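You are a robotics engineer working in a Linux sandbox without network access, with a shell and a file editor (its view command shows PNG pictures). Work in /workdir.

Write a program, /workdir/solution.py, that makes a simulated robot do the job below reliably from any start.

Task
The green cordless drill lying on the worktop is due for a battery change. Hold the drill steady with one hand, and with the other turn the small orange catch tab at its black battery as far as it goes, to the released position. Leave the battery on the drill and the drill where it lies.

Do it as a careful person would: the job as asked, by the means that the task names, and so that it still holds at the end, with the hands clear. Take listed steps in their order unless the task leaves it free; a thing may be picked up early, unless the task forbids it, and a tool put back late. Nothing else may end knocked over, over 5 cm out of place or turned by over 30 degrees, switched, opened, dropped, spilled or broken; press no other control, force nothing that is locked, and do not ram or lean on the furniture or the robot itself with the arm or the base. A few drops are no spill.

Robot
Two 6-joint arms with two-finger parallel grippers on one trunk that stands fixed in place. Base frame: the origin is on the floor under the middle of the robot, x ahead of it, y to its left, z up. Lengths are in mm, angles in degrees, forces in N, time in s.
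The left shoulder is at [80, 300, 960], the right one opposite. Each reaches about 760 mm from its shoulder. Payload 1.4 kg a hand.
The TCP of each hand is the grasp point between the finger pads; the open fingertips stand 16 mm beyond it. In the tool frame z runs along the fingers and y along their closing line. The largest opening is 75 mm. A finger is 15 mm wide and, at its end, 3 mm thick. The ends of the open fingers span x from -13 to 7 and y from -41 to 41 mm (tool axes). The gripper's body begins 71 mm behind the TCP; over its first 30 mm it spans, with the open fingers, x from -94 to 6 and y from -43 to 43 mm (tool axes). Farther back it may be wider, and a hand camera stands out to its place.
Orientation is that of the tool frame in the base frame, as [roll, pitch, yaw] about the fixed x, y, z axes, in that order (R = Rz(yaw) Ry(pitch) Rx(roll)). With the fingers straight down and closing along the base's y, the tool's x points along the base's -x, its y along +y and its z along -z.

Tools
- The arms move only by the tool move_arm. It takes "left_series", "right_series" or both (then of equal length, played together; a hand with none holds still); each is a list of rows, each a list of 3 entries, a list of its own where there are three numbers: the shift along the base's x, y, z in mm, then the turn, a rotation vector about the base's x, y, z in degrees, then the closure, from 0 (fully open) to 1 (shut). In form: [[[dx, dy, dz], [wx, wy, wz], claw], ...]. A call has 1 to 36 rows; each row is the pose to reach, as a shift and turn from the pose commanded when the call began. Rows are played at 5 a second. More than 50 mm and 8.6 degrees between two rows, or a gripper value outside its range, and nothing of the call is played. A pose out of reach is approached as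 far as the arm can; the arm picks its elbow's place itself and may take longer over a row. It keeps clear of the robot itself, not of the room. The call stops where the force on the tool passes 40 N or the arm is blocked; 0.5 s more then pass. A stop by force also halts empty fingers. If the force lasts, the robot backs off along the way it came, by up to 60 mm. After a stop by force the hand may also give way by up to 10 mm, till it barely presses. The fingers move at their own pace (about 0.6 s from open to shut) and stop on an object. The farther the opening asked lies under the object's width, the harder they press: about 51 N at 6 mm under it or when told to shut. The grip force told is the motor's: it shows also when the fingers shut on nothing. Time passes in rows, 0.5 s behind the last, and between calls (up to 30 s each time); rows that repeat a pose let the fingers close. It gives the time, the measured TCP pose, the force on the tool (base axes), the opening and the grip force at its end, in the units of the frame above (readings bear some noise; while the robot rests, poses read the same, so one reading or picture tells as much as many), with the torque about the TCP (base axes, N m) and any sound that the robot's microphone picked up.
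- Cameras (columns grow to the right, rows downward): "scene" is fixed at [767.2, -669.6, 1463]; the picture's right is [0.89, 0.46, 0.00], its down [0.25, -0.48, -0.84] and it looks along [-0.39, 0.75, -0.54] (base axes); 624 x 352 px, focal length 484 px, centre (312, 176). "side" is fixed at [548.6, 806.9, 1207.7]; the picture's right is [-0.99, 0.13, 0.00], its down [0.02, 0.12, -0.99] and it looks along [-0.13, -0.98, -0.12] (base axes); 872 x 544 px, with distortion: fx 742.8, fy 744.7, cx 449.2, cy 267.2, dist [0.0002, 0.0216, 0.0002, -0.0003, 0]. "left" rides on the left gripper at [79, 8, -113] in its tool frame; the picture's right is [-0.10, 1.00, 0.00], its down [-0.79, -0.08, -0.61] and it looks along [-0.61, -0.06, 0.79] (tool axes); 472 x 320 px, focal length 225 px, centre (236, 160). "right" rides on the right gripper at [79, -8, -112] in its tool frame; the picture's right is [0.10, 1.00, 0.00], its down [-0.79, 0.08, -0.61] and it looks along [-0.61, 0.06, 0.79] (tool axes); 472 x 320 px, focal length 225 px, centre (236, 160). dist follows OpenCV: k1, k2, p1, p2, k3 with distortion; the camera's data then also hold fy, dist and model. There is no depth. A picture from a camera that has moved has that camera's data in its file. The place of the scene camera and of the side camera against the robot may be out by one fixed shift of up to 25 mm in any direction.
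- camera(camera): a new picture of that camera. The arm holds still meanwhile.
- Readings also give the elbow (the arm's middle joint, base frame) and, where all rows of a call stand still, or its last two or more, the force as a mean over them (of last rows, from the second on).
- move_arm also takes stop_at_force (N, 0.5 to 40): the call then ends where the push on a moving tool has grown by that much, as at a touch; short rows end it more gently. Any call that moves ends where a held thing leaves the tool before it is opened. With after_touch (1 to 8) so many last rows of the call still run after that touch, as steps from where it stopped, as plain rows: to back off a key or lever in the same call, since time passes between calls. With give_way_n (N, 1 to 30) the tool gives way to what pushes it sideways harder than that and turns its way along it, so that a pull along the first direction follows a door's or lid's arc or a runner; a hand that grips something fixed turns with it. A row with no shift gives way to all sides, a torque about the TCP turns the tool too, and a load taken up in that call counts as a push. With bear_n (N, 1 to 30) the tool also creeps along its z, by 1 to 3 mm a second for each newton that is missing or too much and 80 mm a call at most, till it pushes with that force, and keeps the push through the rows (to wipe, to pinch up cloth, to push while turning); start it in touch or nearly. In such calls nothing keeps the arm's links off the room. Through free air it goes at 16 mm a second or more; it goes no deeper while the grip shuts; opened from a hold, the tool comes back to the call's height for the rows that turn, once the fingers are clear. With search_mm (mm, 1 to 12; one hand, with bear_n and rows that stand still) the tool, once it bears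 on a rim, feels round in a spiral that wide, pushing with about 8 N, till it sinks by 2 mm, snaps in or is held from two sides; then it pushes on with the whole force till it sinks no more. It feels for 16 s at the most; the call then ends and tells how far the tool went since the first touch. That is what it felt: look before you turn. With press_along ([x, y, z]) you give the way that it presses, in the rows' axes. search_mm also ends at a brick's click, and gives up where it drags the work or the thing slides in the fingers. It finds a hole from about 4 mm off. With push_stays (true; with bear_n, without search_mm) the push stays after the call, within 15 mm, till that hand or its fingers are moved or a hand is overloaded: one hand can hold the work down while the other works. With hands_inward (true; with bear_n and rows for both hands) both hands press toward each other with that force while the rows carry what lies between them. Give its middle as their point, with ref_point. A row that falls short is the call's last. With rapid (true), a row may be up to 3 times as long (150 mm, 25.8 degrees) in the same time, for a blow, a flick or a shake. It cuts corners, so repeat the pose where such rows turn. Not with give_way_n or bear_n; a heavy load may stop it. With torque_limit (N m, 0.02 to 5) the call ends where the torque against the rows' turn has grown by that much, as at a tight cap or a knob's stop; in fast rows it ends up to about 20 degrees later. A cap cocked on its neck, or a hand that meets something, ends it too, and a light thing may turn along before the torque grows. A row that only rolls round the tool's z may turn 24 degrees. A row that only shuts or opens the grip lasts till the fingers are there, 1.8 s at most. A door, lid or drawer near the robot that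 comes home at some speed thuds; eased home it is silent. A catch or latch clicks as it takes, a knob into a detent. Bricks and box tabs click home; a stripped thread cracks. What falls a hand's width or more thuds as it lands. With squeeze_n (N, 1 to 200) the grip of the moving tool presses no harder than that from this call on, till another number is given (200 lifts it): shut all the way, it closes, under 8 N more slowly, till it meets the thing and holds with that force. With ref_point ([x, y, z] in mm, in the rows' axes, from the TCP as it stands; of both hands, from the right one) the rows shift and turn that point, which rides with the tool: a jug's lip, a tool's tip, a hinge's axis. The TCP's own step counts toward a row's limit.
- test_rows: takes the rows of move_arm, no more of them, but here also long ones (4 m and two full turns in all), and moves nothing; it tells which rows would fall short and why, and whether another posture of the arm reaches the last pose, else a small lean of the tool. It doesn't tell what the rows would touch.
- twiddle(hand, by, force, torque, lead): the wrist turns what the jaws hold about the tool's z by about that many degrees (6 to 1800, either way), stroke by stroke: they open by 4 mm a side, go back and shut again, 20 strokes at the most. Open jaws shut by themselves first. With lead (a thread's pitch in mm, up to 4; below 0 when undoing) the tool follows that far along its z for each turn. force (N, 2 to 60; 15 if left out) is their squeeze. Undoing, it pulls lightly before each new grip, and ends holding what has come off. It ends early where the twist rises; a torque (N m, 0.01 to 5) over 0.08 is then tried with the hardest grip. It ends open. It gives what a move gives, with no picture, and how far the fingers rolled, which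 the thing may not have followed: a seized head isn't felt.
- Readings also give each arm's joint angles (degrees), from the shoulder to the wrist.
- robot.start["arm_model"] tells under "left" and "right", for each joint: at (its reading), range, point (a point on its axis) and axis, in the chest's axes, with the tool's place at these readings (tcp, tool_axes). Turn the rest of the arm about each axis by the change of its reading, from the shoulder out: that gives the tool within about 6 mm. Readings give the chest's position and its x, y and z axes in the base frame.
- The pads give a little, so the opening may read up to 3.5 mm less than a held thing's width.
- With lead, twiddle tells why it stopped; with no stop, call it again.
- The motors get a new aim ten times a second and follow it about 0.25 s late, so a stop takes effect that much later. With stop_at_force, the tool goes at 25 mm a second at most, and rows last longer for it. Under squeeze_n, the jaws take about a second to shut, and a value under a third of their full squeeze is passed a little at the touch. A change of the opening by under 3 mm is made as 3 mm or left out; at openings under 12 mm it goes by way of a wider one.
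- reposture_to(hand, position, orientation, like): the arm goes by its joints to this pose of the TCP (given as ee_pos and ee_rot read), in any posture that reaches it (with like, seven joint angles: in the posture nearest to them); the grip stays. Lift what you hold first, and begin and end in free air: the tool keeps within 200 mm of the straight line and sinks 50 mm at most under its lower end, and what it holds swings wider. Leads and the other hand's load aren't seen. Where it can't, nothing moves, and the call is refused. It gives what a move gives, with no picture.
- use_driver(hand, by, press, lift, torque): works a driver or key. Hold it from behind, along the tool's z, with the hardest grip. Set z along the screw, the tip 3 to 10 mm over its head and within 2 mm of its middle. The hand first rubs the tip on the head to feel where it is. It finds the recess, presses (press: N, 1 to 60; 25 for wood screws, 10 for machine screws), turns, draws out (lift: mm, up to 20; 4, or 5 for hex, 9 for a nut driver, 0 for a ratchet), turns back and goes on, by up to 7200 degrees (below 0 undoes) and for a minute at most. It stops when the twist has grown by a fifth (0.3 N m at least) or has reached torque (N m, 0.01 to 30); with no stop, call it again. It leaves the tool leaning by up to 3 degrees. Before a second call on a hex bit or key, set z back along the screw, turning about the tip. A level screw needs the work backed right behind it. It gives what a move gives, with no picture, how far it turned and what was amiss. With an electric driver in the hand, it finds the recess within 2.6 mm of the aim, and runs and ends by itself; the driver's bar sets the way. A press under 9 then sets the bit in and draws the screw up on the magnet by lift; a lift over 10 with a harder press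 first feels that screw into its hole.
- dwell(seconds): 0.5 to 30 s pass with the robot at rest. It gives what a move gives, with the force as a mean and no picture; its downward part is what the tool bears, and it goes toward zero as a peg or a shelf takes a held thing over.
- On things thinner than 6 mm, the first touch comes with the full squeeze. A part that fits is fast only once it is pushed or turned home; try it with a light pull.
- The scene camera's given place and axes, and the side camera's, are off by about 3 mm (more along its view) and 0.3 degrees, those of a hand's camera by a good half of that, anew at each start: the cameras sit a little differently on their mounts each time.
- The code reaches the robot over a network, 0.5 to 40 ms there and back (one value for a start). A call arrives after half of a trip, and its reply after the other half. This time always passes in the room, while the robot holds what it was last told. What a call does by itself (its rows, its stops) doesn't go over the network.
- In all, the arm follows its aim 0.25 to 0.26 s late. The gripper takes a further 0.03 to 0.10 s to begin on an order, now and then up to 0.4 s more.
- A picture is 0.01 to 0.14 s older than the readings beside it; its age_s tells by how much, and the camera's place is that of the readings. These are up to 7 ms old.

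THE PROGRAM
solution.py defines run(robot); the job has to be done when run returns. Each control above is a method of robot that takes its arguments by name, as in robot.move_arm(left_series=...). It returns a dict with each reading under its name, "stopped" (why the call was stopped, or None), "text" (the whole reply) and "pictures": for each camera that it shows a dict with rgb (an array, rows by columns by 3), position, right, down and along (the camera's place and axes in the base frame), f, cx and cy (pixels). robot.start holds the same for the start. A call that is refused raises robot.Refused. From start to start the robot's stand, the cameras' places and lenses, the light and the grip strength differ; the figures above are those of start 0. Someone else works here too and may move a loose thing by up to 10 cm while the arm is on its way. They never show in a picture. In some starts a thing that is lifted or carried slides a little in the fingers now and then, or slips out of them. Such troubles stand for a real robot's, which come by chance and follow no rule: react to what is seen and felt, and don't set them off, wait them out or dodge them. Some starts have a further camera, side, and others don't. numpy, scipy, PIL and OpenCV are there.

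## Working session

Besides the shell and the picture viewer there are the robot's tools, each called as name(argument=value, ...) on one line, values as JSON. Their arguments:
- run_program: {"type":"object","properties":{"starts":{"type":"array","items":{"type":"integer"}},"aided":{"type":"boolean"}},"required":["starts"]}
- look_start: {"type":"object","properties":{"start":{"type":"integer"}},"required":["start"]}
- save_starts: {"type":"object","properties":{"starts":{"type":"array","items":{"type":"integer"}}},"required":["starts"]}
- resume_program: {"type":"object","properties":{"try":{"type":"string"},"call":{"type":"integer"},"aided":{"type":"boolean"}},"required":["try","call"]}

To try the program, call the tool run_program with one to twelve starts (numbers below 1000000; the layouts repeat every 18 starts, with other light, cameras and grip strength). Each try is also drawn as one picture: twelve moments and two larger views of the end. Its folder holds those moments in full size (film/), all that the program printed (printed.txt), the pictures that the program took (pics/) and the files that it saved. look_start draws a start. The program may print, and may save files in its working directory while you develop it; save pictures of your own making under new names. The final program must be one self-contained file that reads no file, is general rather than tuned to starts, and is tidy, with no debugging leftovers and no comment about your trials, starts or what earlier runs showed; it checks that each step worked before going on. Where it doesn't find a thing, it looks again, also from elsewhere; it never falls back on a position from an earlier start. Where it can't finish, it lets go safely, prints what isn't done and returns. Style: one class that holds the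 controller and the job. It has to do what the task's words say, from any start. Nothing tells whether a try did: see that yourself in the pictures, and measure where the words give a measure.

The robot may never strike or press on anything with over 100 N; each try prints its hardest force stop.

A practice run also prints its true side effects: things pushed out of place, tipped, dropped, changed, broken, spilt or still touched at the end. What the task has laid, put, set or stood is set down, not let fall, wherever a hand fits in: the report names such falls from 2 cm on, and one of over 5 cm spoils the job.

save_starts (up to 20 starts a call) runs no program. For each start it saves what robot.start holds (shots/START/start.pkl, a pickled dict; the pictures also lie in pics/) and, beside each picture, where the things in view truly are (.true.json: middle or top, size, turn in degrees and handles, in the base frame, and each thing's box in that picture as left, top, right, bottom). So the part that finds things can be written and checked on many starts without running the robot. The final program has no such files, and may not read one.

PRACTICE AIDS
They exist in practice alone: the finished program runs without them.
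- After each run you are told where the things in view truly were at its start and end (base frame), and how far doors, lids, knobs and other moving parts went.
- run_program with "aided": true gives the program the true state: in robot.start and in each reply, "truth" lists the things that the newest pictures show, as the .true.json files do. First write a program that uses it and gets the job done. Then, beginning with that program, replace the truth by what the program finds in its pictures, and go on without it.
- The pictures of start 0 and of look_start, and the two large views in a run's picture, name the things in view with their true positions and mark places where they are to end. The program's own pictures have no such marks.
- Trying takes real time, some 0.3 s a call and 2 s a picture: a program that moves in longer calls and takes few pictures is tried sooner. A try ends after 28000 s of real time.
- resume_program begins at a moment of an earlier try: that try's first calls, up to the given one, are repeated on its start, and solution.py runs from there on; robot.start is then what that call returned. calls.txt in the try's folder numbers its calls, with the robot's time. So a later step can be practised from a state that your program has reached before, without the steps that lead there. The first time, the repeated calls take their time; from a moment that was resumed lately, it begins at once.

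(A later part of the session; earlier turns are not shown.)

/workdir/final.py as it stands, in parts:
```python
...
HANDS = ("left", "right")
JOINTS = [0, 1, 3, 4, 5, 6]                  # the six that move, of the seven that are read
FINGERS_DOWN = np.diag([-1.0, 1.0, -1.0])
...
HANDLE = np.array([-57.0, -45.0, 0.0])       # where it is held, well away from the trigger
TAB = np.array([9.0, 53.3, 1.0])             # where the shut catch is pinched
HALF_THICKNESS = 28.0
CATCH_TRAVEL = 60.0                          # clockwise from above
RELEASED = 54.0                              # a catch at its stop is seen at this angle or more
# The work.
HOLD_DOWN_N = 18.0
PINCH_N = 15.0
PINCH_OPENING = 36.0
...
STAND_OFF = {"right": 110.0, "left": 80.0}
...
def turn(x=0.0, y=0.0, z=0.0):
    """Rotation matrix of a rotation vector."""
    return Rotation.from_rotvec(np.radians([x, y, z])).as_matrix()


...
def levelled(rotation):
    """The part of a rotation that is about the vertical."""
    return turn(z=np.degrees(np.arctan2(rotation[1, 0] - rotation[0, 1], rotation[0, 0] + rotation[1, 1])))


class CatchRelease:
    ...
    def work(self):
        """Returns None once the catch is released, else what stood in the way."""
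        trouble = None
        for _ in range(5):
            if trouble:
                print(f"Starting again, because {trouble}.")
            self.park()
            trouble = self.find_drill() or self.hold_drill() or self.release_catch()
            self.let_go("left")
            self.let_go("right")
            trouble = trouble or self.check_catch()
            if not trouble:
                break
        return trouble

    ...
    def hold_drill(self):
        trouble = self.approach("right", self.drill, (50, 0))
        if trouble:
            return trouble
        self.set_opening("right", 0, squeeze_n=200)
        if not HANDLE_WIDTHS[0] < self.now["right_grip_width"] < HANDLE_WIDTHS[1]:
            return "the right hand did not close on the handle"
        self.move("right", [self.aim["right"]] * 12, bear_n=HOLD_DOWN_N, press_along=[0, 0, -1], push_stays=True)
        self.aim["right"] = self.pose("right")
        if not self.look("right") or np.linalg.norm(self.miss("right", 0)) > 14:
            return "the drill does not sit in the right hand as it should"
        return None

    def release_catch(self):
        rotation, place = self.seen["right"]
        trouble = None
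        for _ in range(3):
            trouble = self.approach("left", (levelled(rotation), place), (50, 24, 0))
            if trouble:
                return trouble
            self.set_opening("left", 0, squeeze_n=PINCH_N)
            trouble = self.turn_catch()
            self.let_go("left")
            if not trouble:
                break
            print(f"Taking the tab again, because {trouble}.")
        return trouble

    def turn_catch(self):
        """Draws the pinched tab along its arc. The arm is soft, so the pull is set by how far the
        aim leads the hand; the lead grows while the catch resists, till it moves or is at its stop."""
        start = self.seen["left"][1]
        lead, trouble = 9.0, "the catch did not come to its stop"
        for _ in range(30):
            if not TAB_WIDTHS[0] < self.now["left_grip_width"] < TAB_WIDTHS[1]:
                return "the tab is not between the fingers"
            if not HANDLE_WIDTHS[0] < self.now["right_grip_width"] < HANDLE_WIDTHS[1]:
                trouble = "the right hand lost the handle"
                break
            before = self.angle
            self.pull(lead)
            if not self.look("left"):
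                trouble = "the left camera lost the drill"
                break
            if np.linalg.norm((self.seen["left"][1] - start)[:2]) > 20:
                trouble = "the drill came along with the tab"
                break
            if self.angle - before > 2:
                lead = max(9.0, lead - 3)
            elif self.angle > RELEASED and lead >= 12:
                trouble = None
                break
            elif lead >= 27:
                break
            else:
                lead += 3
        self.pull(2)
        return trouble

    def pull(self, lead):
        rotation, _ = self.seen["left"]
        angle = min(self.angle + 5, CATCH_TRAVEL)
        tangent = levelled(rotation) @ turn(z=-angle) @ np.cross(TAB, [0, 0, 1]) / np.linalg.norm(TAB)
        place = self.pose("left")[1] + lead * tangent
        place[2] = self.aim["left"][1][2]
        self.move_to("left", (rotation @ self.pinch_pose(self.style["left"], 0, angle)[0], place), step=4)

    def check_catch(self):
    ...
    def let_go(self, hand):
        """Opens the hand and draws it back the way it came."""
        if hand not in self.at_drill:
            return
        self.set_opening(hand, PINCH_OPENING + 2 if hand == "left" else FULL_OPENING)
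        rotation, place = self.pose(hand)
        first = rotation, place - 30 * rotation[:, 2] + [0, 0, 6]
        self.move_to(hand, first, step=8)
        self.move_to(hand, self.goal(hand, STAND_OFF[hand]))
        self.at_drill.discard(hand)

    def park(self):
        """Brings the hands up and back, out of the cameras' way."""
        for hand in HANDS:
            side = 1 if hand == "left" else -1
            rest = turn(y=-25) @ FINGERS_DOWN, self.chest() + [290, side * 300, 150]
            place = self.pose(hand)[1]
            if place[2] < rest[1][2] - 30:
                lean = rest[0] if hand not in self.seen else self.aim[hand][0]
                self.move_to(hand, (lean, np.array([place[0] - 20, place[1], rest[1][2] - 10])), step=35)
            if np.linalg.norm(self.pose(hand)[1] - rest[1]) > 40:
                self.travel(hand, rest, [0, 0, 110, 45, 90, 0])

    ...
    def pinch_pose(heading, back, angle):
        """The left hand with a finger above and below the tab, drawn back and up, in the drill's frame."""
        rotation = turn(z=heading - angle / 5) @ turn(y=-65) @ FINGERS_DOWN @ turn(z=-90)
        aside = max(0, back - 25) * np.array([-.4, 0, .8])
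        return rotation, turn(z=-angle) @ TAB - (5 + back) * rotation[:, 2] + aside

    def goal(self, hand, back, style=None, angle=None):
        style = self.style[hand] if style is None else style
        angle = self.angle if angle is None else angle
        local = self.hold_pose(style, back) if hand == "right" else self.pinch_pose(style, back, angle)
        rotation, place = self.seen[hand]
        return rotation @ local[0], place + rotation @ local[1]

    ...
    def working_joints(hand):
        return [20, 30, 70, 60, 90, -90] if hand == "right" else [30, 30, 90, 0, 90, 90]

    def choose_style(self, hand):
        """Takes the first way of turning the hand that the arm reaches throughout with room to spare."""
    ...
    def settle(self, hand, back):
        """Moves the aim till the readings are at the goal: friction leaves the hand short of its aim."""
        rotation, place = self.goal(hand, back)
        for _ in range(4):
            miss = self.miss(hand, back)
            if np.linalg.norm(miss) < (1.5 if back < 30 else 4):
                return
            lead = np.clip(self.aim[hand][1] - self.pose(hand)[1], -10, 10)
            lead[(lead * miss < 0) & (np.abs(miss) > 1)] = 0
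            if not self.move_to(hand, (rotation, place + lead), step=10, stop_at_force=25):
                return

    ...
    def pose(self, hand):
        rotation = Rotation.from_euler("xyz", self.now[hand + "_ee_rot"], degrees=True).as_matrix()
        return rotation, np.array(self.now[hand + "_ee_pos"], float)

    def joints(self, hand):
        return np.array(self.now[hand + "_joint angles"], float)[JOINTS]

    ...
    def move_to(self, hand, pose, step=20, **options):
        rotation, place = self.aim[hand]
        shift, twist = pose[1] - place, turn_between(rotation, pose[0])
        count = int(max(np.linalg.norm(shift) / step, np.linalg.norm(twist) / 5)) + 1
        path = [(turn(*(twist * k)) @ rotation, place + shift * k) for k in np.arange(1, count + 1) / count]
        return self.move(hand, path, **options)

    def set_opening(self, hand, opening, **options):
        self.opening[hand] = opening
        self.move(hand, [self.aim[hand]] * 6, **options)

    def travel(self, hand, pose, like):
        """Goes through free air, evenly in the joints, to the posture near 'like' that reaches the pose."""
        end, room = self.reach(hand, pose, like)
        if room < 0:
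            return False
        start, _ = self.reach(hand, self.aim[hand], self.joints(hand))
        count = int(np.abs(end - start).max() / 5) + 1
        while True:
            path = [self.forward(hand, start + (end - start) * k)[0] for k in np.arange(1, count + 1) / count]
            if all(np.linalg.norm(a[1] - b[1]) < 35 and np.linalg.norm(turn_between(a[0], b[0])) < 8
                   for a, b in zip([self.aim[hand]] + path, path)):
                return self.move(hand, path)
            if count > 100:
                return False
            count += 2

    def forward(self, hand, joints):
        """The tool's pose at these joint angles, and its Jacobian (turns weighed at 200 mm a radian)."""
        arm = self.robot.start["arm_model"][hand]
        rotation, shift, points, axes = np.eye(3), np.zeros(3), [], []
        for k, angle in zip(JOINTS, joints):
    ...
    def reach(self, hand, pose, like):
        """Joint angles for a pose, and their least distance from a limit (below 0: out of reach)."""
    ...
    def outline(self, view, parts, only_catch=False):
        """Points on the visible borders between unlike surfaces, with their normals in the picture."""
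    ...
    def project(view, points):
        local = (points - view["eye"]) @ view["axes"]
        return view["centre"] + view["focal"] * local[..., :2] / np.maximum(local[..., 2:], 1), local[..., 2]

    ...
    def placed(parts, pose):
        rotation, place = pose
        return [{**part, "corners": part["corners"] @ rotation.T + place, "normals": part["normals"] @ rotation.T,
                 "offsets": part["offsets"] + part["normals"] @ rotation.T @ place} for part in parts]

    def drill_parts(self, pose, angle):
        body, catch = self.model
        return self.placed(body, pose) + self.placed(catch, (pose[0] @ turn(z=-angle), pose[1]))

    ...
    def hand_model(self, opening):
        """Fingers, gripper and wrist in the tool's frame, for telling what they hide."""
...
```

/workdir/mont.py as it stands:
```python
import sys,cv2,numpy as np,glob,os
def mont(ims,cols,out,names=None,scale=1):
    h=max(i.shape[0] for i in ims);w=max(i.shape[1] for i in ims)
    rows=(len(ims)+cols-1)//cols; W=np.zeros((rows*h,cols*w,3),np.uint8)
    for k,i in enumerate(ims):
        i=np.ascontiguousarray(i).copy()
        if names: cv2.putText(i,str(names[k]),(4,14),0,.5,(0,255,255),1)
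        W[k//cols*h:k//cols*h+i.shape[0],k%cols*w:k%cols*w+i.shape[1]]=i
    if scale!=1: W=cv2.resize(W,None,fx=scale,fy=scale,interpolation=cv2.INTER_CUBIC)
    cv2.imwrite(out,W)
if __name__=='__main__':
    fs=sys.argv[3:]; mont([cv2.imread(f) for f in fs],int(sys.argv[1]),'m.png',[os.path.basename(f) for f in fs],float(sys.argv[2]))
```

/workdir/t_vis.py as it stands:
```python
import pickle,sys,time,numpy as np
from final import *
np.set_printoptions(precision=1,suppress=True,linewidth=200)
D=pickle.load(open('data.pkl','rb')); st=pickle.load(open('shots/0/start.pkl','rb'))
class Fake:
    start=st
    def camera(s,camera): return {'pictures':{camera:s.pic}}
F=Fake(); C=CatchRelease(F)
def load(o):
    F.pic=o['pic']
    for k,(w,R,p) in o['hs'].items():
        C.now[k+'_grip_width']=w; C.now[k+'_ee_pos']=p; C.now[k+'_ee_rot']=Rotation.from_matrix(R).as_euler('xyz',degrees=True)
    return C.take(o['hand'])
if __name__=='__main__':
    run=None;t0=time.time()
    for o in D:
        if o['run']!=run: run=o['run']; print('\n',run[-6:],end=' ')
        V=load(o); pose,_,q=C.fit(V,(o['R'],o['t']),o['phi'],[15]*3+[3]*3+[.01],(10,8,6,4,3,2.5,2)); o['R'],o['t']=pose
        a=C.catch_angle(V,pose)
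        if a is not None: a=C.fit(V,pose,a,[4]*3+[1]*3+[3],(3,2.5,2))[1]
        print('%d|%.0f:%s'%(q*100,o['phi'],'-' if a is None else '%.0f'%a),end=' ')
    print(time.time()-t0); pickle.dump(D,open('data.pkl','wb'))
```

run_program(starts=[7], aided=true)

```text
start 7: the program ran to its end; ended at 97 s after 95 calls; force stops 1, the hardest at 40 N; side effects: none; picture: runs/007_start7/film.png
truly, at the start (base frame, mm): cordless drill middle [507.0, -109.0, 948.0], turned 177.0 degrees; cordless drill battery catch middle [498.0, 6.0, 948.0], turned to 0.0 degrees (shut 0.0, open 60.0); spanner middle [395.0, -512.0, 924.0], turned -96.0 degrees; audio jack middle [528.0, 198.0, 926.0], turned -70.0 degrees; boring bit middle [562.0, 326.0, 931.0], turned -90.0 degrees; safety goggles middle [510.0, -591.0, 957.0], turned -90.0 degrees; boring bit middle [590.0, 326.0, 933.0], turned -90.0 degrees; clear bit tray middle [590.0, 312.0, 940.0], turned -90.0 degrees; hex key middle [385.0, -178.0, 922.0], turned -80.0 degrees; boring bit middle [618.0, 326.0, 934.0], turned -90.0 degrees; glue gun power switch middle [558.0, -359.0, 982.0], turned to -7.0 degrees (shut -7.0, open 7.0); drill battery middle [456.0, -16.0, 948.0], turned -156.0 degrees; glue gun middle [598.0, -391.0, 948.0], turned 34.0 degrees; cordless drill direction slider middle [535.0, -194.0, 948.0], slid to 0.0 (shut 0.0, open 14.0); drill press chuck guard middle [582.0, 535.0, 1236.0], turned to 0.0 degrees (shut 0.0, open 85.0); moisture meter middle [509.0, -772.0, 933.0], turned 8.0 degrees
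truly, at the end (base frame, mm): cordless drill middle [509.0, -109.0, 948.0], turned 175.0 degrees; cordless drill battery catch middle [533.0, -1.0, 948.0], turned to 60.0 degrees (shut 0.0, open 60.0); hex key middle [385.0, -178.0, 922.0], turned -80.0 degrees; glue gun power switch middle [558.0, -359.0, 982.0], turned to -7.0 degrees (shut -7.0, open 7.0); spanner middle [395.0, -512.0, 924.0], turned -96.0 degrees; cordless drill direction slider middle [537.0, -193.0, 948.0], slid to 0.0 (shut 0.0, open 14.0); audio jack middle [528.0, 198.0, 926.0], turned -70.0 degrees; boring bit middle [562.0, 326.0, 931.0], turned -90.0 degrees; cordless drill trigger middle [521.0, -116.0, 948.0], slid to -0.0 (shut 0.0, open 8.0); glue gun middle [598.0, -391.0, 948.0], turned 34.0 degrees; boring bit middle [590.0, 326.0, 933.0], turned -90.0 degrees; clear bit tray middle [590.0, 312.0, 940.0], turned -90.0 degrees; drill battery middle [456.0, -16.0, 948.0], turned -158.0 degrees; boring bit middle [618.0, 326.0, 934.0], turned -90.0 degrees; safety goggles middle [510.0, -591.0, 957.0], turned -90.0 degrees; drill press chuck guard middle [582.0, 535.0, 1236.0], turned to 0.0 degrees (shut 0.0, open 85.0)
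truly, parts that move: cordless drill battery catch turns from 0 (shut) to 60 (open) degrees: 0 at the start, 0 to 60 on the way, 60 at the end; glue gun power switch turns from -7 (shut) to 7 (open) degrees: -7 at the start, -7 to -7 on the way, -7 at the end; cordless drill direction slider slides from 0 (shut) to 14 (open) mm: 0 at the start, 0 to 0 on the way, 0 at the end; drill press chuck guard turns from 0 (shut) to 85 (open) degrees: 0 at the start, 0 to 0 on the way, 0 at the end; drill press chuck turns from 0 (shut) to 360 (open) degrees: 0 at the start, 0 to 0 on the way, 0 at the end; cordless drill trigger slides from 0 (shut) to 8 (open) mm: -0 at the start, -0 to -0 on the way, -0 at the end; cordless drill chuck turns from 0 (shut) to 360 (open) degrees: -0 at the start, -0 to 0.6 on the way, 0.6 at the end
Done: the catch is at its released stop, and the hands are clear.
```

```bash
cd /workdir && cut -c1-190 runs/007_start7/log.txt
```

```text
  park l t1.8 [ 285.1  300.4 1099.8] err [-0.1 -0.1 -0.3] F [1.2, 0.8, 2.1] w 75.0 0.1 | other [ 237.8 -461.4 1033.9] [-0.3, 0.3, -1.1] 
  park r t3.3 [ 221.9 -461.5 1082.2] err [  4.1  -0.1 -17.9] F [0.0, 2.5, -4.8] w 75.0 0.0 | other [ 285.1  300.4 1099.8] [0.8, 1.3, 0.4] 
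  park r t6.0 [ 294.1 -299.2 1093. ] err [  3.8   0.8 -17.1] F [-1.1, -1.4, -2.4] w 75.0 0.0 | other [ 285.1  300.4 1099.8] [0.5, 1.5, 1.0] 
SURVEY 0 scene True [524.2 -19.4 948. ] [0.9] TRUE [509.0, -28.0, 948.0] 0.0 yaw 19.9 spk None
style right (15, 5) True
  approach r t11.5 [ 463.9 -104.7 1045.1] err [  1.   -1.7 -15.4] F [-2.7, -2.5, -1.7] w 75.0 0.1 | other [ 285.1  300.3 1099.8] [1.0, 0.5, 1.2] 
LOOK 1 right True [506.2 -23.7 951.5] [ 3.8  0.5 -1.2] phi 0.0 [0.76, 0.76, 0.76] TRUE [509.0, -28.0, 948.0] 0.0 yaw 19.9 spk [620.0, -41.0]
style right (15, 5) True
  settle r t14.9 [459.2 -97.9 993.2] err [ 4.5 -0.9 -8.8] F [2.0, 1.1, 3.3] w 75.0 0.2 | other [ 285.1  300.3 1099.7] [0.9, 0.4, 1.3] 
  settle r t15.8 [455.9 -98.8 994. ] err [  4.6  -1.  -16.7] F [-4.2, -1.9, -2.4] w 75.0 0.1 | other [ 285.   300.3 1099.7] [0.7, 0.9, 1.7] 
  settle r t16.5 [455.8 -98.  995.8] err [  4.6  -0.3 -16.2] F [-2.6, -2.5, -2.0] w 75.0 0.2 | other [ 285.   300.3 1099.7] [1.6, 1.2, 0.4] 
  settle r t17.3 [456.3 -99.2 995.9] err [  5.1  -0.9 -16.1] F [2.8, 1.4, 0.5] w 75.0 0.0 | other [ 285.   300.3 1099.7] [0.3, 1.1, 0.3] 
LOOK 2 right True [507.1 -28.4 951. ] [ 4.2  1.1 -1.7] phi 0.0 [0.75] TRUE [509.0, -28.0, 948.0] 0.0 yaw 19.9 spk [620.0, -41.0]
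  settle r t20.5 [470.9 -90.4 948.6] err [ 5.1 -0.6 -5.3] F [-4.4, -2.7, 0.0] w 75.0 0.0 | other [ 285.   300.3 1099.7] [-0.2, 1.0, 1.3] 
  settle r t21.3 [470.5 -89.3 949.2] err [  9.8   0.8 -10. ] F [3.7, 2.3, 3.2] w 75.0 0.1 | other [ 285.   300.3 1099.7] [0.3, 0.1, 0.4] 
  settle r t22.1 [468.8 -89.5 949.8] err [ 12.8   2.  -14.1] F [5.1, 3.6, 1.4] w 75.0 0.0 | other [ 285.   300.3 1099.7] [0.3, 0.2, 1.2] 
  settle r t22.8 [468.3 -90.3 949.7] err [ 12.5   2.4 -14.2] F [4.4, 3.2, 1.8] w 75.0 0.2 | other [ 285.   300.3 1099.7] [1.0, 0.5, 0.8] 
LOOK 3 right True [507.1 -29.9 950.8] [ 4.4  1.6 -2. ] phi 0.0 [0.79] TRUE [509.0, -28.0, 948.0] 0.0 yaw 19.9 spk [620.0, -41.0]
  settle r t23.7 [467.5 -90.7 949.7] err [ 12.    3.7 -14.2] F [8.1, 4.5, 2.2] w 75.0 0.0 | other [ 285.   300.3 1099.7] [1.3, 1.5, 0.4] 
  settle r t24.4 [468.2 -91.8 949.6] err [ 12.7   3.9 -14.3] F [5.7, 3.9, 1.6] w 75.0 0.1 | other [ 285.   300.2 1099.7] [0.5, -0.1, 1.1] 
  settle r t25.1 [468.2 -91.8 949.6] err [ 12.7   4.  -14.3] F [4.4, 3.0, 2.2] w 75.0 0.1 | other [ 285.   300.2 1099.7] [0.4, 0.3, 1.3] 
  settle r t25.9 [468.1 -91.8 949.5] err [ 12.6   4.2 -14.4] F [5.5, 3.2, 1.8] w 75.0 0.1 | other [ 285.   300.2 1099.7] [1.3, 0.7, 1.7] 
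LOOK 4 right True [508.1 -31.1 950.9] [ 4.3  1.8 -2.1] phi 0.0 [0.79] TRUE [509.0, -28.0, 948.0] 0.0 yaw 19.9 spk [620.0, -41.0]
  settle r t26.8 [468.  -93.2 949.3] err [ 11.6   4.1 -14.9] F [2.2, 1.2, -0.9] w 75.0 0.1 | other [ 285.   300.2 1099.7] [-0.1, 0.3, 0.6] 
  settle r t27.5 [467.9 -93.2 949.3] err [ 11.5   3.9 -14.9] F [3.6, 1.5, -0.3] w 75.0 0.0 | other [ 285.   300.2 1099.7] [0.3, 0.2, 1.0] 
  settle r t28.3 [467.8 -93.3 949.3] err [ 11.4   3.7 -14.9] F [3.4, 1.8, 0.5] w 75.0 0.0 | other [ 285.   300.2 1099.7] [0.2, 0.5, 1.5] 
  settle r t29.0 [467.7 -93.3 949.3] err [ 11.3   3.4 -14.9] F [2.2, 1.2, 0.6] w 75.0 0.2 | other [ 285.   300.2 1099.7] [0.1, -0.8, 1.0] 
LOOK 5 right True [507.9 -31.9 951.1] [ 4.5  1.6 -2.1] phi 0.0 [0.82] TRUE [509.0, -28.0, 948.0] 0.0 yaw 19.9 spk [620.0, -41.0]
  settle r t29.9 [467.6 -93.4 949.3] err [ 11.4   3.9 -14.7] F [2.3, 2.1, 0.6] w 75.0 0.0 | other [ 285.   300.2 1099.7] [0.9, 0.8, 0.5] 
  settle r t30.6 [467.5 -94.2 949.3] err [ 11.3   3.5 -14.7] F [5.9, 3.3, 1.5] w 75.0 0.1 | other [ 285.   300.2 1099.7] [0.7, 1.1, 1.2] 
  settle r t31.4 [467.5 -94.3 949.2] err [ 11.3   3.1 -14.8] F [4.5, 3.5, 1.3] w 75.0 0.0 | other [ 285.   300.2 1099.7] [-0.6, 0.9, 0.1] 
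  settle r t32.1 [467.4 -94.3 949.2] err [ 11.2   2.7 -14.8] F [4.2, 2.9, 1.2] w 75.0 0.0 | other [ 285.   300.2 1099.7] [0.6, 0.4, 1.1] 
LOOK 6 right True [508.4 -31.8 951.1] [ 4.6  1.5 -2.2] phi 0.0 [0.75] TRUE [509.0, -28.0, 948.0] 0.0 yaw 19.9 spk [620.0, -41.0]
  hold_drill r t34.4 [469.5 -93.8 951.6] err [ 13.3   3.2 -12.4] F [3.9, 1.5, 0.4] w 53.6 59.7 | other [ 285.   300.2 1099.6] [0.1, -0.1, 1.2] 
  work r t37.4 [468.9 -94.6 950.1] err [ 12.7   2.4 -13.9] F [1.7, 0.4, 15.7] w 53.6 59.5 | other [ 285.   300.2 1099.6] [0.2, 1.1, 0.8] 
LOOK 7 right True [504.9 -28.5 952.1] [ 4.9 -0.7  0.3] phi 0.0 [0.76] TRUE [506.0, -26.0, 952.0] -0.0 yaw 22.4 spk [620.0, -41.0]
style left -65 True
  approach l t41.8 [ 420.6   72.7 1037.2] err [1.1 1.5 4.2] F [1.3, 0.6, 2.9] w 36.0 0.0 | other [468.8 -94.9 949.8] [-0.6, -0.4, 18.6] 
LOOK 8 left True [507.8 -29.6 941.2] [0.9 0.2 0.9] phi 0.3 [0.93, 0.93, 0.84, 0.93] TRUE [506.0, -26.0, 953.0] -0.0 yaw 22.4 spk [620.0, -41.0]
style left -65 True
  settle l t45.4 [449.1  54.7 981.7] err [-3.4  2.4 -1.1] F [-2.0, 2.0, 0.6] w 36.0 0.0 | other [468.9 -95.1 949.8] [0.1, 0.6, 17.9] 
  settle l t46.2 [454.1  53.2 988.4] err [-1.7  1.8  0.3] F [-6.9, 2.8, 0.0] w 36.0 0.2 | other [468.9 -95.1 949.8] [0.1, 0.8, 18.7] 
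LOOK 9 left True [511.4 -27.7 942.5] [ 1.1 -0.3  1.5] phi 0.3 [0.87, 0.87] TRUE [506.0, -26.0, 953.0] -0.0 yaw 22.4 spk [620.0, -41.0]
  settle l t48.6 [480.1  43.6 955.5] err [-2.9  2.3 -1.2] F [-6.5, 2.7, 0.8] w 36.0 0.1 | other [468.9 -95.1 949.8] [-0.1, 0.2, 19.6] 
  settle l t49.4 [481.7  42.8 958.1] err [-2.5  2.  -0.1] F [-4.1, 2.3, -0.8] w 36.0 0.1 | other [468.7 -94.7 949.8] [0.0, -0.6, 19.1] 
LOOK 10 left True [512.  -27.6 945. ] [ 0.8 -0.3  1.2] phi -0.0 [0.88, 0.87] TRUE [506.0, -26.0, 953.0] -0.0 yaw 22.4 spk [620.0, -41.0]
  settle l t51.1 [497.4  28.7 948.9] err [-3.   2.2  0.1] F [-6.4, 1.9, 0.8] w 36.0 0.0 | other [468.8 -94.8 949.8] [-0.2, -0.2, 18.5] 
LOOK 11 left True [512.4 -27.1 945.6] [ 0.9 -0.4  1.3] phi 0.2 [0.86, 0.86] TRUE [506.0, -26.0, 953.0] -0.0 yaw 22.4 spk [620.0, -41.0]
  release_catch l t54.3 [497.9  28.9 946.9] err [-2.5  2.4 -1.9] F [-2.6, 2.2, 2.6] w 20.1 13.2 | other [468.8 -94.8 949.8] [-0.9, -0.7, 18.7] 
  pull l t55.2 [500.2  30.9 946.8] err [-6.6  1.  -2. ] F [-7.2, 3.9, -0.3] w 20.1 12.9 | other [468.8 -94.6 949.7] [0.5, 0.2, 19.4] 
LOOK 12 left True [514.1 -25.5 946.1] [ 1.  -0.5  1.4] phi 1.0 [0.85, 0.86] TRUE [506.0, -26.0, 953.0] 1.2 yaw 22.4 spk [620.0, -41.0]
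  pull l t56.4 [502.   31.7 947. ] err [-10.1  -0.4  -1.8] F [-7.8, 3.8, 0.9] w 20.1 13.0 | other [468.9 -94.7 949.7] [0.2, 0.0, 19.8] 
LOOK 13 left True [514.6 -25.2 946.1] [ 1.  -0.6  1.6] phi 2.6 [0.81, 0.84] TRUE [507.0, -26.0, 953.0] 2.6 yaw 21.7 spk [620.0, -41.0]
  pull l t57.6 [503.6  31.6 947.2] err [-13.4  -1.3  -1.6] F [-9.9, 4.8, 1.7] w 20.1 13.1 | other [469.  -94.7 949.7] [0.5, -0.2, 18.8] 
LOOK 14 left True [515.2 -25.4 946.4] [ 0.9 -0.5  1.5] phi 4.0 [0.82, 0.87] TRUE [507.0, -27.0, 953.0] 3.6 yaw 21.7 spk [620.0, -41.0]
  pull l t58.9 [506.4  30.9 947.4] err [-15.2  -1.6  -1.4] F [-11.0, 5.0, 2.4] w 20.5 14.6 | other [469.  -94.8 949.7] [0.1, 0.3, 19.4] 
LOOK 15 left True [515.  -26.2 946.3] [ 1.  -0.5  1.4] phi 6.6 [0.82, 0.86] TRUE [507.0, -27.0, 953.0] 6.4 yaw 21.7 spk [620.0, -41.0]
  pull l t59.9 [507.8  31.1 947.4] err [-13.6   0.1  -1.4] F [-12.4, 6.2, 0.8] w 20.5 14.6 | other [469.1 -94.8 949.6] [-0.3, -0.2, 19.8] 
LOOK 16 left True [515.  -26.3 946.5] [ 0.9 -0.4  1.2] phi 8.0 [0.87, 0.86] TRUE [507.0, -27.0, 953.0] 7.8 yaw 21.7 spk [620.0, -41.0]
  pull l t61.2 [512.5  31.1 948.2] err [-13.3   0.5  -0.6] F [-13.3, 7.1, 1.8] w 20.8 16.9 | other [469.2 -94.9 949.6] [0.6, -1.0, 19.0] 
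LOOK 17 left True [514.7 -27.2 947. ] [ 1.1 -0.6  1.1] phi 12.5 [0.83, 0.85] TRUE [507.0, -27.0, 953.0] 12.9 yaw 21.7 spk [620.0, -41.0]
  pull l t62.2 [517.   31.5 948.8] err [-10.4   2.    0. ] F [-8.9, 4.5, 1.1] w 21.1 17.4 | other [469.2 -94.9 949.6] [-0.1, -0.5, 19.4] 
LOOK 18 left True [514.2 -27.7 947.3] [ 1.  -0.6  0.9] phi 17.0 [0.88, 0.89] TRUE [508.0, -27.0, 953.0] 17.5 yaw 21.7 spk [620.0, -41.0]
  pull l t63.2 [519.2  31.  949. ] err [-9.6  1.7  0.2] F [-8.3, 5.0, 1.4] w 21.1 17.5 | other [469.3 -95.1 949.6] [0.2, -0.5, 20.5] 
LOOK 19 left True [514.4 -27.7 947.6] [ 1.  -0.6  0.8] phi 19.6 [0.87, 0.89] TRUE [508.0, -27.0, 953.0] 20.0 yaw 21.7 spk [620.0, -41.0]
  pull l t64.2 [520.2  31.  949.3] err [-7.8  2.1  0.5] F [-8.0, 5.0, 0.8] w 21.1 17.7 | other [469.3 -95.1 949.6] [-0.3, 0.4, 19.2] 
LOOK 20 left True [514.1 -27.7 947.7] [ 0.9 -0.6  0.7] phi 20.8 [0.85, 0.85] TRUE [508.0, -27.0, 953.0] 21.2 yaw 21.7 spk [620.0, -41.0]
  pull l t65.2 [525.5  30.8 949.8] err [-6.3  2.9  1. ] F [-9.2, 5.4, 1.2] w 21.4 19.2 | other [469.5 -95.3 949.8] [1.0, 1.1, 19.1] 
LOOK 21 left True [513.9 -27.8 948.3] [ 1.  -0.7  0.6] phi 25.9 [0.86, 0.86] TRUE [508.0, -27.0, 953.0] 26.5 yaw 21.7 spk [620.0, -41.0]
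  pull l t66.2 [528.1  30.2 949.9] err [-5.9  2.5  1.1] F [-11.9, 6.4, 2.2] w 21.1 18.7 | other [469.5 -95.3 949.8] [0.2, 0.0, 20.9] 
LOOK 22 left True [514.2 -27.8 948.3] [ 0.9 -0.7  0.6] phi 27.4 [0.85, 0.86] TRUE [508.0, -27.0, 953.0] 29.2 yaw 21.2 spk [620.0, -41.0]
  pull l t67.5 [534.7  28.9 951. ] err [-4.6  3.1  2.2] F [-7.0, 3.5, 0.9] w 21.4 19.5 | other [469.5 -95.3 949.9] [-0.3, 0.5, 18.5] 
LOOK 23 left True [513.7 -27.6 948.9] [ 1.1 -0.8  0.5] phi 34.0 [0.82, 0.84] TRUE [508.0, -28.0, 953.0] 36.2 yaw 21.2 spk [620.0, -41.0]
  pull l t68.5 [538.2  27.5 951.2] err [-4.4  2.8  2.4] F [-10.2, 4.7, 0.8] w 21.4 18.9 | other [469.5 -95.3 949.9] [-1.0, -0.4, 21.3] 
LOOK 24 left True [513.9 -27.7 949. ] [ 1.1 -0.9  0.5] phi 37.7 [0.84, 0.86] TRUE [508.0, -28.0, 953.0] 40.0 yaw 21.2 spk [620.0, -41.0]
  pull l t70.0 [542.8  25.8 951.6] err [-3.   3.   2.8] F [-5.4, 1.9, 1.7] w 21.4 17.6 | other [469.5 -95.2 949.9] [-0.5, -0.3, 18.6] 
LOOK 25 left True [513.4 -27.5 949.7] [ 1.  -0.9  0.4] phi 43.3 [0.77, 0.83] TRUE [508.0, -28.0, 953.0] 44.8 yaw 21.2 spk [620.0, -41.0]
  pull l t71.2 [548.3  23.  952. ] err [-1.6  2.7  3.2] F [-6.3, 3.0, 0.3] w 21.4 17.8 | other [469.6 -95.3 949.9] [-1.1, 0.6, 19.5] 
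LOOK 26 left True [513.2 -27.3 950.2] [ 1.1 -1.   0.3] phi 49.2 [0.72, 0.8] TRUE [508.0, -28.0, 953.0] 51.2 yaw 21.2 spk [620.0, -41.0]
  pull l t72.4 [555.3  18.5 952.6] err [0.5 1.7 3.8] F [-6.4, 2.0, -0.7] w 21.1 15.4 | other [469.6 -95.3 949.9] [-0.7, -0.5, 19.3] 
LOOK 27 left True [513.4 -27.5 950.7] [ 1.1 -1.2 -0.3] phi 56.5 [0.62, 0.47, 0.32, 0.33, 0.77] TRUE [508.0, -28.0, 953.0] 59.6 yaw 21.2 spk [620.0, -41.0]
  pull l t74.3 [556.7  17.4 952.7] err [-4.4  5.8  3.9] F [-14.3, 6.7, 1.4] w 20.5 12.9 | other [469.7 -95.4 949.8] [-0.5, -1.2, 18.3] 
LOOK 28 left True [513.5 -27.8 950.8] [ 1.  -0.9  0.3] phi 59.1 [0.78, 0.75] TRUE [508.0, -28.0, 953.0] 60.0 yaw 21.2 spk [620.0, -41.0]
  pull l t75.3 [557.2  17.2 953. ] err [-5.4  6.6  4.2] F [-9.8, 6.5, 0.0] w 20.5 12.6 | other [469.7 -95.5 949.8] [-0.9, -0.5, 19.2] 
LOOK 29 left True [513.8 -27.8 951. ] [ 1.  -0.9  0.3] phi 59.6 [0.75, 0.76] TRUE [508.0, -28.0, 953.0] 60.0 yaw 21.2 spk [620.0, -41.0]
  pull l t77.7 [565.9  11.3 953.8] err [0.9 3.2 5. ] F [0.9, 0.4, 0.2] w 0.0 41.3 | other [469.7 -95.4 949.9] [-0.2, -0.8, 19.5] stopped in row 1 (left hand): the held thing left the tool; t
LOOK 30 left True [514.  -27.2 951.4] [ 0.8 -0.9 -0. ] phi 59.0 [0.7, 0.71] TRUE [509.0, -28.0, 953.0] 59.8 yaw 21.2 spk [620.0, -41.0]
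  pull l t78.8 [567.   10.5 956. ] err [-0.2  0.7  2.2] F [-8.9, 2.4, 0.0] w 0.0 41.7 | other [469.7 -95.4 949.9] [-0.4, -0.6, 18.8] 
  let_go l t80.7 [567.5  10.3 956.6] err [0.3 0.5 2.8] F [-5.5, 1.9, 0.4] w 38.1 0.0 | other [469.7 -95.4 949.9] [-0.9, 0.2, 19.2] 
  let_go l t82.2 [554.8  29.5 970.1] err [ 2.5 -3.3 -5.3] F [4.6, -1.1, -1.4] w 38.1 0.0 | other [469.7 -95.4 949.9] [-0.7, -0.9, 19.5] 
  let_go l t83.7 [ 493.3   61.9 1031.9] err [ 2.9 -2.5 -1.4] F [6.2, -1.9, -0.3] w 38.1 0.1 | other [469.7 -95.4 949.9] [-0.5, -1.3, 20.1] 
  let_go r t84.6 [472.7 -94.8 947.2] err [ 3.8 -0.2 -2.9] F [-3.5, -2.6, 0.3] w 69.1 0.1 | other [ 493.4   61.6 1031.8] [0.0, -0.7, -0.2] stopped in row 1 (right hand): the force on the tool
  let_go r t86.1 [ 462.2 -101.9  970.6] err [ -1.   -1.  -10.4] F [-0.9, -0.7, -2.7] w 75.0 0.1 | other [ 493.3   61.4 1031.8] [-0.2, -0.4, -0.1] 
  let_go r t87.8 [ 441.6 -120.5 1048.1] err [-1.1  1.4 -8.1] F [4.9, 2.1, 3.9] w 75.0 0.1 | other [ 493.3   61.4 1031.8] [0.2, 1.4, -0.1] 
LOOK 31 right True [507.  -24.2 954.5] [ 4.1  1.  -0.3] phi 59.6 [0.84, 0.85] TRUE [510.0, -27.0, 948.0] 60.0 yaw 21.2 spk [620.0, -41.0]
  park l t89.0 [ 477.    60.2 1092.4] err [ 3.7 -1.2 -7.7] F [-1.1, 0.0, -2.2] w 38.1 0.0 | other [ 441.7 -120.7 1048. ] [2.5, 0.3, 0.1] 
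  park l t92.3 [ 294.1  296.  1105.9] err [ 3.8 -4.  -4.2] F [-0.8, -0.2, -2.0] w 38.1 0.0 | other [ 441.7 -120.7 1048.1] [2.2, 1.0, 0.6] 
  park r t93.2 [ 421.5 -118.9 1091.6] err [-0.2  1.8 -8.5] F [2.3, 1.4, 0.2] w 75.0 0.1 | other [ 294.1  295.9 1105.9] [0.2, -0.4, -1.1] 
  park r t97.2 [ 290.6 -297.5 1108. ] err [ 0.4  2.5 -2.1] F [2.5, 1.2, 3.7] w 75.0 0.0 | other [ 294.1  296.  1106.1] [0.9, -0.4, -1.4] 
```

```bash
cd /workdir && for i in 1 2 4 5 7 8; do head -2 runs/006_start$i/log.txt | cut -c1-100; done; head -5 runs/007_start7/calls.txt | cut -c1-300; python3 - <<'E'
import pickle
from final import *
np.set_printoptions(precision=1,suppress=True,linewidth=200)
for i in(0,1,2,7):
    st=pickle.load(open(f'shots/{i}/start.pkl','rb'))
    class F: start=st
    C=CatchRelease(F)
    for h in HANDS:
        R,p=C.pose(h); print(i,h,p,st[h+'_ee_rot'],C.joints(h),C.forward(h,C.joints(h))[0][1]-p, C.reach(h,(turn(y=-25)@FINGERS_DOWN,np.array([p[0]-20,p[1],1100])),C.joints(h)))
E
cat > show.py <<'E'
import sys,pickle
from t_vis import *
from mont import mont
P=pickle.load(open(sys.argv[1]+'/pics.pkl','rb')); ims=[]
for n in map(int,sys.argv[3:]):
    o=P[n]; V=load(o); k=float(sys.argv[2])
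    im=cv2.resize((255*(np.asarray(o['pic']['rgb'])[...,::-1]/255)**.7).astype('u1'),None,fx=k,fy=k,interpolation=cv2.INTER_CUBIC)
    if o['R'] is not None:
        ol=C.outline(V,C.drill_parts((o['R'],o['t']),o['phi']))
        for p in (C.project(V,ol['points'])[0]+.5)*k: cv2.circle(im,(int(p[0]),int(p[1])),1 if k>1 else 0,(0,255,0),-1)
    cv2.putText(im,str(n),(5,20),0,.7,(0,255,255),2); ims.append(im)
h=max(i.shape[0] for i in ims);w=max(i.shape[1] for i in ims);c=min(len(ims),max(1,1500//w))
ims=[np.pad(i,((0,h-i.shape[0]),(0,w-i.shape[1]),(0,0))) for i in ims]; ims+=[ims[0]*0]*(-len(ims)%c)
cv2.imwrite('m.png',np.vstack([np.hstack(ims[i:i+c]) for i in range(0,len(ims),c)]))
E
python3 show.py runs/007_start7 1 6 7 11 21 29 30
```

```text
left cmd [ 290.   301.1 1100. ] err [0.7 0.1 0. ] [0.2 0.3 0.1] F [2.5, -0.7, 4.3] [0.04, 0.09, -0.0
right cmd [ 290. -466. 1100.] err [-1.2  0.8 -4.9] [0.8 1.4 0.3] F [-0.4, 0.4, -2.7] [-0.05, 0.02, -
left cmd [ 290.   299.8 1100. ] err [ 2.1  0.2 -0.9] [ 0.   0.4 -0. ] F [2.8, -0.2, 4.8] [0.05, 0.12
right cmd [ 290.  -459.1 1100. ] err [-2.8 -2.1 -2.8] [0.3 1.1 0. ] F [-2.1, 2.8, -5.1] [-0.06, 0.06
left cmd [ 290.   299.5 1100. ] err [ 0.3  0.2 -0.9] [ 0.   0.5 -0.1] F [1.7, -2.2, 0.5] [0.06, 0.06
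right cmd [ 290. -463. 1100.] err [-0.7  0.5 -4.6] [0.5 1.2 0.1] F [1.2, 0.0, -0.1] [0.03, 0.06, -0.
left cmd [ 290.   297.8 1100. ] err [-1.2 -0.3  0. ] [-0.1  0.6 -0.1] F [-1.6, 0.0, -1.4] [-0.04, 0.
right cmd [ 290.  -461.7 1100. ] err [-2.1  0.4 -3.6] [ 0.5  1.3 -0.1] F [-1.4, 2.4, -3.9] [-0.07, 0
left cmd [ 290.   300.5 1100. ] err [ 0.2  0.2 -1. ] [-0.2  0.6 -0.1] F [1.2, -0.3, 1.5] [-0.01, 0.0
right cmd [ 290.  -461.5 1100. ] err [-1.3  0.9 -4.5] [0.5 1.2 0.1] F [2.1, -0.4, 0.8] [-0.05, 0.08,
left cmd [ 290.   299.6 1100. ] err [-0.8  1.8  0.6] [-0.1  0.6 -0. ] F [2.6, -0.3, 2.4] [0.01, 0.06
right cmd [ 290.  -463.3 1100. ] err [-1.8  0.9 -3.9] [0.5 1.3 0.3] F [-0.2, 1.1, -2.6] [0.0, 0.08, 
1 1.8 s move_arm
2 3.3 s move_arm
3 6.0 s move_arm
4 6.0 s camera
5 11.5 s move_arm
0 left [307.2 298.7 884.9] [-179.6, 0.4, 179.7] [  0.1   7.9 118.2  53.5  89.6  -0.2] [ 0.2 -0.4  0.1] (array([  0.3, -16.4,  91. ,  80.5,  90.1,   0.3]), np.float64(7.531956102536299))
0 right [ 306.6 -302.5  884.5] [-179.6, 0.3, -180.0] [ -0.3   7.9 118.3  53.5  90.4  -0.2] [ 0.2 -0.3  0.2] (array([ -0.7, -16.5,  91. ,  80.5,  89.7,  -0.6]), np.float64(7.481603958046378))
1 left [ 305.5  301.1 1033.6] [-179.8, 0.2, -180.0] [-0.3  4.7 87.4 87.7 89.8 -0.3] [-0.  -0.4 -0.1] (array([ -0.4, -16.7,  91.1,  80.6,  89.8,  -0.3]), np.float64(7.3964701610562145))
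1 right [ 240.4 -466.  1034.6] [-178.6, 1.0, 179.9] [-36.2   1.2  90.7  86.5  90.5 -36.1] [-0.  -0.2  0.1] (array([-51.9, -11.1,  86.1,  88. ,  70.6, -49.1]), -1)
2 left [ 306.3  299.8 1032.7] [-179.8, 0.1, 179.7] [-0.1  5.  87.4 87.6 89.8 -0.4] [ 0.1  0.2 -0.3] (array([  0. , -16.6,  91.1,  80.5,  90. ,   0. ]), np.float64(7.483597558016413))
2 right [ 236.  -459.1 1033.6] [179.3, -0.2, 179.7] [-36.2   1.5  90.9  88.2  89.6 -35.9] [-0.  -0.3 -0.1] (array([-51.7, -12.7,  87.3,  88. ,  70.6, -48.9]), -1)
7 left [ 305.2  300.5 1033. ] [-179.7, 0.0, 180.0] [-0.3  4.8 87.4 87.8 89.7 -0.3] [0.3 0.1 0.4] (array([ -0.1, -16.9,  91.3,  80.6,  89.9,  -0.1]), np.float64(7.3989510391420765))
7 right [ 237.7 -461.5 1033.9] [179.9, 0.4, 179.6] [-36.3   1.4  90.8  87.6  89.7 -35.9] [0.2 0.  0.1] (array([-51.8, -12.2,  86.9,  88. ,  70.6, -49. ]), -1)
```

View /workdir/m.png

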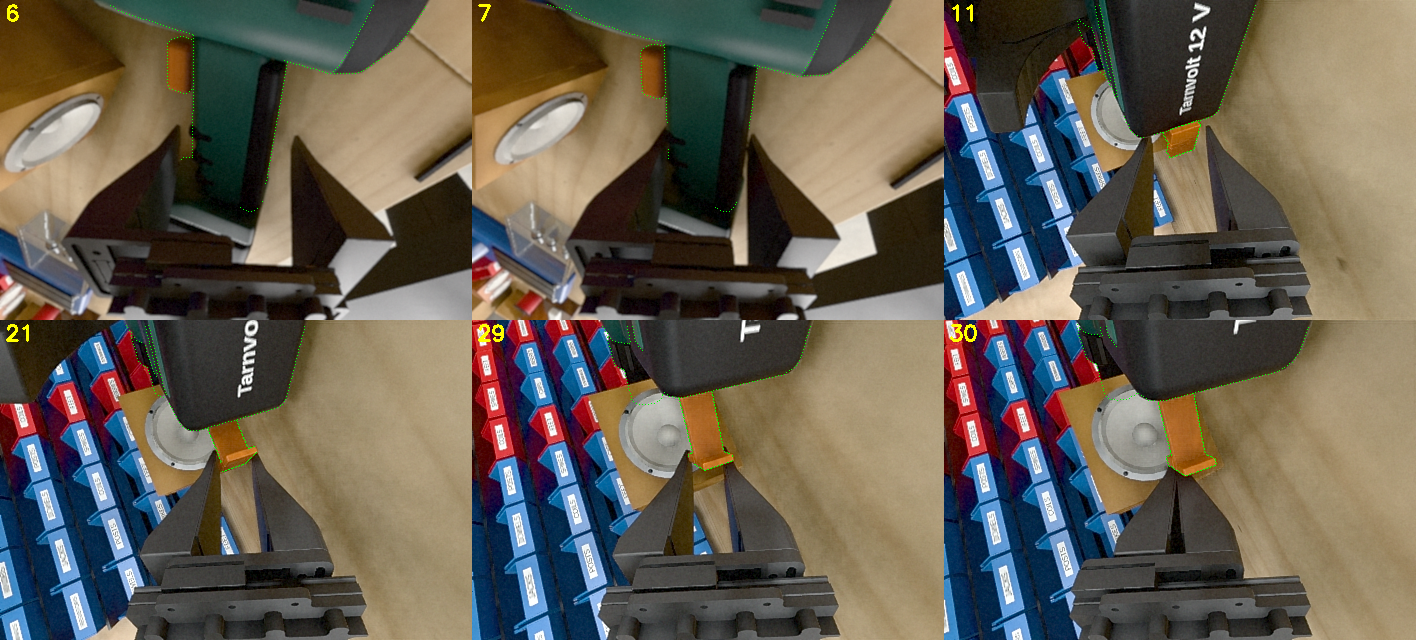

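```bash
cd /workdir && python3 - <<'E'
s=open('final.py').read()
def rep(a,b):
    global s
    assert s.count(a)==1,a
    s=s.replace(a,b)
rep('TAB = np.array([9.0, 53.3, 1.0]) ','TAB = np.array([9.0, 51.5, 1.0]) ')
rep('HOLD_DOWN_N = 18.0\n','GRIP_N = 28.0\nHOLD_DOWN_N = 15.0\n')
rep('squeeze_n=200','squeeze_n=GRIP_N')
rep('''        self.move("right", [self.aim["right"]] * 12, bear_n=HOLD_DOWN_N, press_along=[0, 0, -1], push_stays=True)
        self.aim["right"] = self.pose("right")
''','''        self.hold_down()
''')
rep('''    def release_catch(self):''','''    def hold_down(self):
        """Sinks the right hand's aim till it presses the drill on the worktop."""
        rotation, place = self.aim["right"]
        unloaded = self.now["right_wrist_force"][2]
        for depth in range(8, 29, 4):
            if not self.move("right", [(rotation, place - [0, 0, depth])] * 3):
                break
            if self.now["right_wrist_force"][2] - unloaded > HOLD_DOWN_N:
                break

    def release_catch(self):''')
rep('lead, trouble = 9.0,','lead, trouble = 13.0,')
rep('''                lead = max(9.0, lead - 3)
            elif self.angle > RELEASED and lead >= 12:''','''                lead = max(13.0, lead - 3)
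            elif self.angle > RELEASED and lead > 13:''')
rep('''        self.pull(2)
        return trouble''','''        return trouble''')
rep('''        rotation, _ = self.seen["left"]
        angle = min(self.angle + 5, CATCH_TRAVEL)
        tangent = levelled(rotation) @ turn(z=-angle) @ np.cross(TAB, [0, 0, 1]) / np.linalg.norm(TAB)
        place = self.pose("left")[1] + lead * tangent
        place[2] = self.aim["left"][1][2]
        self.move_to("left", (rotation @ self.pinch_pose(self.style["left"], 0, angle)[0], place), step=4)
''','''        ahead = levelled(self.seen["left"][0]) @ turn(z=-self.angle - 7) @ np.cross(TAB, [0, 0, 1])
        rotation, place = self.goal("left", 0)
        place = place + lead * ahead / np.linalg.norm(ahead)
        place[2] = self.aim["left"][1][2]
        self.move_to("left", (turn(z=-2) @ rotation, place), step=4)
''')
rep('''        self.set_opening(hand, PINCH_OPENING + 2''','''        self.move_to(hand, (self.aim[hand][0], self.pose(hand)[1]), step=5)
        self.set_opening(hand, PINCH_OPENING + 2''')
rep('''"""Opens the hand and draws it back the way it came."""''','''"""Takes the load off the hand, opens it and draws it back the way it came."""''')
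rep('''            place = self.pose(hand)[1]
            if place[2] < rest[1][2] - 30:
                lean = rest[0] if hand not in self.seen else self.aim[hand][0]
                self.move_to(hand, (lean, np.array([place[0] - 20, place[1], rest[1][2] - 10])), step=35)
''','')
rep('np.clip(self.aim[hand][1] - self.pose(hand)[1], -10, 10)','np.clip(self.aim[hand][1] - self.pose(hand)[1], -14, 14)')
rep('''                return self.move(hand, path)
            if count > 100:
                return False
            count += 2
''','''                break
            if count > 100:
                return False
            count += 2
        if self.move(hand, path) and np.linalg.norm(self.pose(hand)[1] - pose[1]) > 14:
            self.aim[hand] = self.pose(hand)
        return np.linalg.norm(self.pose(hand)[1] - pose[1]) < 30
''')
open('final.py','w').write(s)
E
cat > t_path.py <<'E'
import pickle
from final import *
np.set_printoptions(precision=0,suppress=True,linewidth=200)
for i,piv in((0,(559,-28)),(1,(509,-28)),(2,(509,22))):
    st=pickle.load(open(f'shots/{i}/start.pkl','rb'))
    class F: start=st
    C=CatchRelease(F)
    def move(h,path,**o):
        P=[np.vstack([p['corners'] for p in C.placed(C.hand_model(C.opening[h]),a)]) for a in path]
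        print(i,h,len(path),'tcp',*[a[1] for a in path[::max(1,len(path)//4)]],path[-1][1],'low',np.array([p[:,2].min() for p in P[::2]]),'xmax below 930',max([p[p[:,2]<930,0].max(initial=0) for p in P]).round())
        q,_=C.reach(h,path[-1],C.joints(h) if len(C.seen)==0 else C.working_joints(h)); j=np.zeros(7); j[JOINTS]=q
        C.aim[h]=path[-1]; C.now[h+'_ee_pos']=path[-1][1]; C.now[h+'_ee_rot']=Rotation.from_matrix(path[-1][0]).as_euler('xyz',degrees=True); C.now[h+'_joint angles']=j; return True
    C.move=move; C.park()
    for h in('right','left'):
        C.seen[h]=turn(z=20),np.r_[piv,948.]; C.opening[h]=36 if h=='left' else 75; C.choose_style(h); C.travel(h,C.goal(h,STAND_OFF[h]),C.working_joints(h)); print(C.style)
E
python3 t_path.py
```

```text
0 left 7 tcp [318. 299. 916.] [324. 299. 949.] [326. 299. 982.] [ 324.  299. 1016.] [ 317.  299. 1048.] [ 306.  300. 1080.] [ 290.  300. 1110.] [ 290.  300. 1110.] low [ 901.  966. 1032. 1094.] xmax below 930 344.0
0 right 7 tcp [ 317. -302.  916.] [ 324. -302.  949.] [ 326. -302.  982.] [ 324. -301. 1015.] [ 317. -301. 1048.] [ 306. -301. 1080.] [ 290. -300. 1110.] [ 290. -300. 1110.] low [ 900.  966. 1032. 1094.] xmax below 930 344.0
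0 right 18 tcp [ 302. -297. 1110.] [ 352. -277. 1106.] [ 404. -243. 1098.] [ 451. -194. 1084.] [ 490. -130. 1066.] [ 498. -112. 1061.] low [1092. 1088. 1083. 1078. 1071. 1063. 1054. 1045. 1034.] xmax below 930 0.0
{'right': (15, 5)}
0 left 18 tcp [ 310.  289. 1103.] [ 380.  239. 1077.] [ 433.  185. 1057.] [ 465.  131. 1041.] [ 475.   82. 1031.] [ 475.   70. 1029.] low [1085. 1070. 1055. 1043. 1032. 1022. 1015. 1009. 1005.] xmax below 930 0.0
{'right': (15, 5), 'left': -65}
1 left 4 tcp [ 304.  301. 1052.] [ 301.  300. 1071.] [ 296.  300. 1090.] [ 290.  300. 1110.] [ 290.  300. 1110.] low [1036. 1074.] xmax below 930 0.0
1 right 8 tcp [ 254. -448. 1044.] [ 274. -409. 1062.] [ 287. -366. 1081.] [ 291. -322. 1100.] [ 290. -300. 1110.] low [1026. 1043. 1062. 1082.] xmax below 930 0.0
1 right 17 tcp [ 300. -296. 1108.] [ 343. -272. 1100.] [ 385. -234. 1089.] [ 422. -180. 1076.] [ 448. -112. 1061.] [ 448. -112. 1061.] low [1090. 1084. 1077. 1069. 1062. 1054. 1046. 1037. 1029.] xmax below 930 0.0
{'right': (15, 5)}
1 left 18 tcp [ 307.  288. 1102.] [ 367.  237. 1074.] [ 409.  183. 1053.] [ 429.  129. 1038.] [ 428.   81. 1030.] [ 425.   70. 1029.] low [1085. 1068. 1053. 1039. 1028. 1019. 1012. 1007. 1004.] xmax below 930 0.0
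{'right': (15, 5), 'left': -65}
2 left 4 tcp [ 305.  300. 1052.] [ 302.  300. 1071.] [ 297.  300. 1090.] [ 290.  300. 1110.] [ 290.  300. 1110.] low [1036. 1074.] xmax below 930 0.0
2 right 8 tcp [ 250. -443. 1042.] [ 271. -405. 1061.] [ 285. -364. 1080.] [ 291. -322. 1100.] [ 290. -300. 1110.] low [1026. 1043. 1061. 1082.] xmax below 930 0.0
2 right 16 tcp [ 302. -294. 1109.] [ 353. -259. 1103.] [ 400. -204. 1092.] [ 434. -129. 1076.] [ 448.  -62. 1061.] low [1091. 1086. 1079. 1072. 1064. 1055. 1045. 1034.] xmax below 930 0.0
{'right': (15, 5)}
2 left 18 tcp [ 306.  290. 1102.] [ 363.  246. 1074.] [ 403.  203. 1054.] [ 425.  163. 1039.] [ 427.  128. 1030.] [ 425.  120. 1029.] low [1085. 1068. 1052. 1039. 1028. 1019. 1013. 1008. 1005.] xmax below 930 0.0
{'right': (15, 5), 'left': -65}
```

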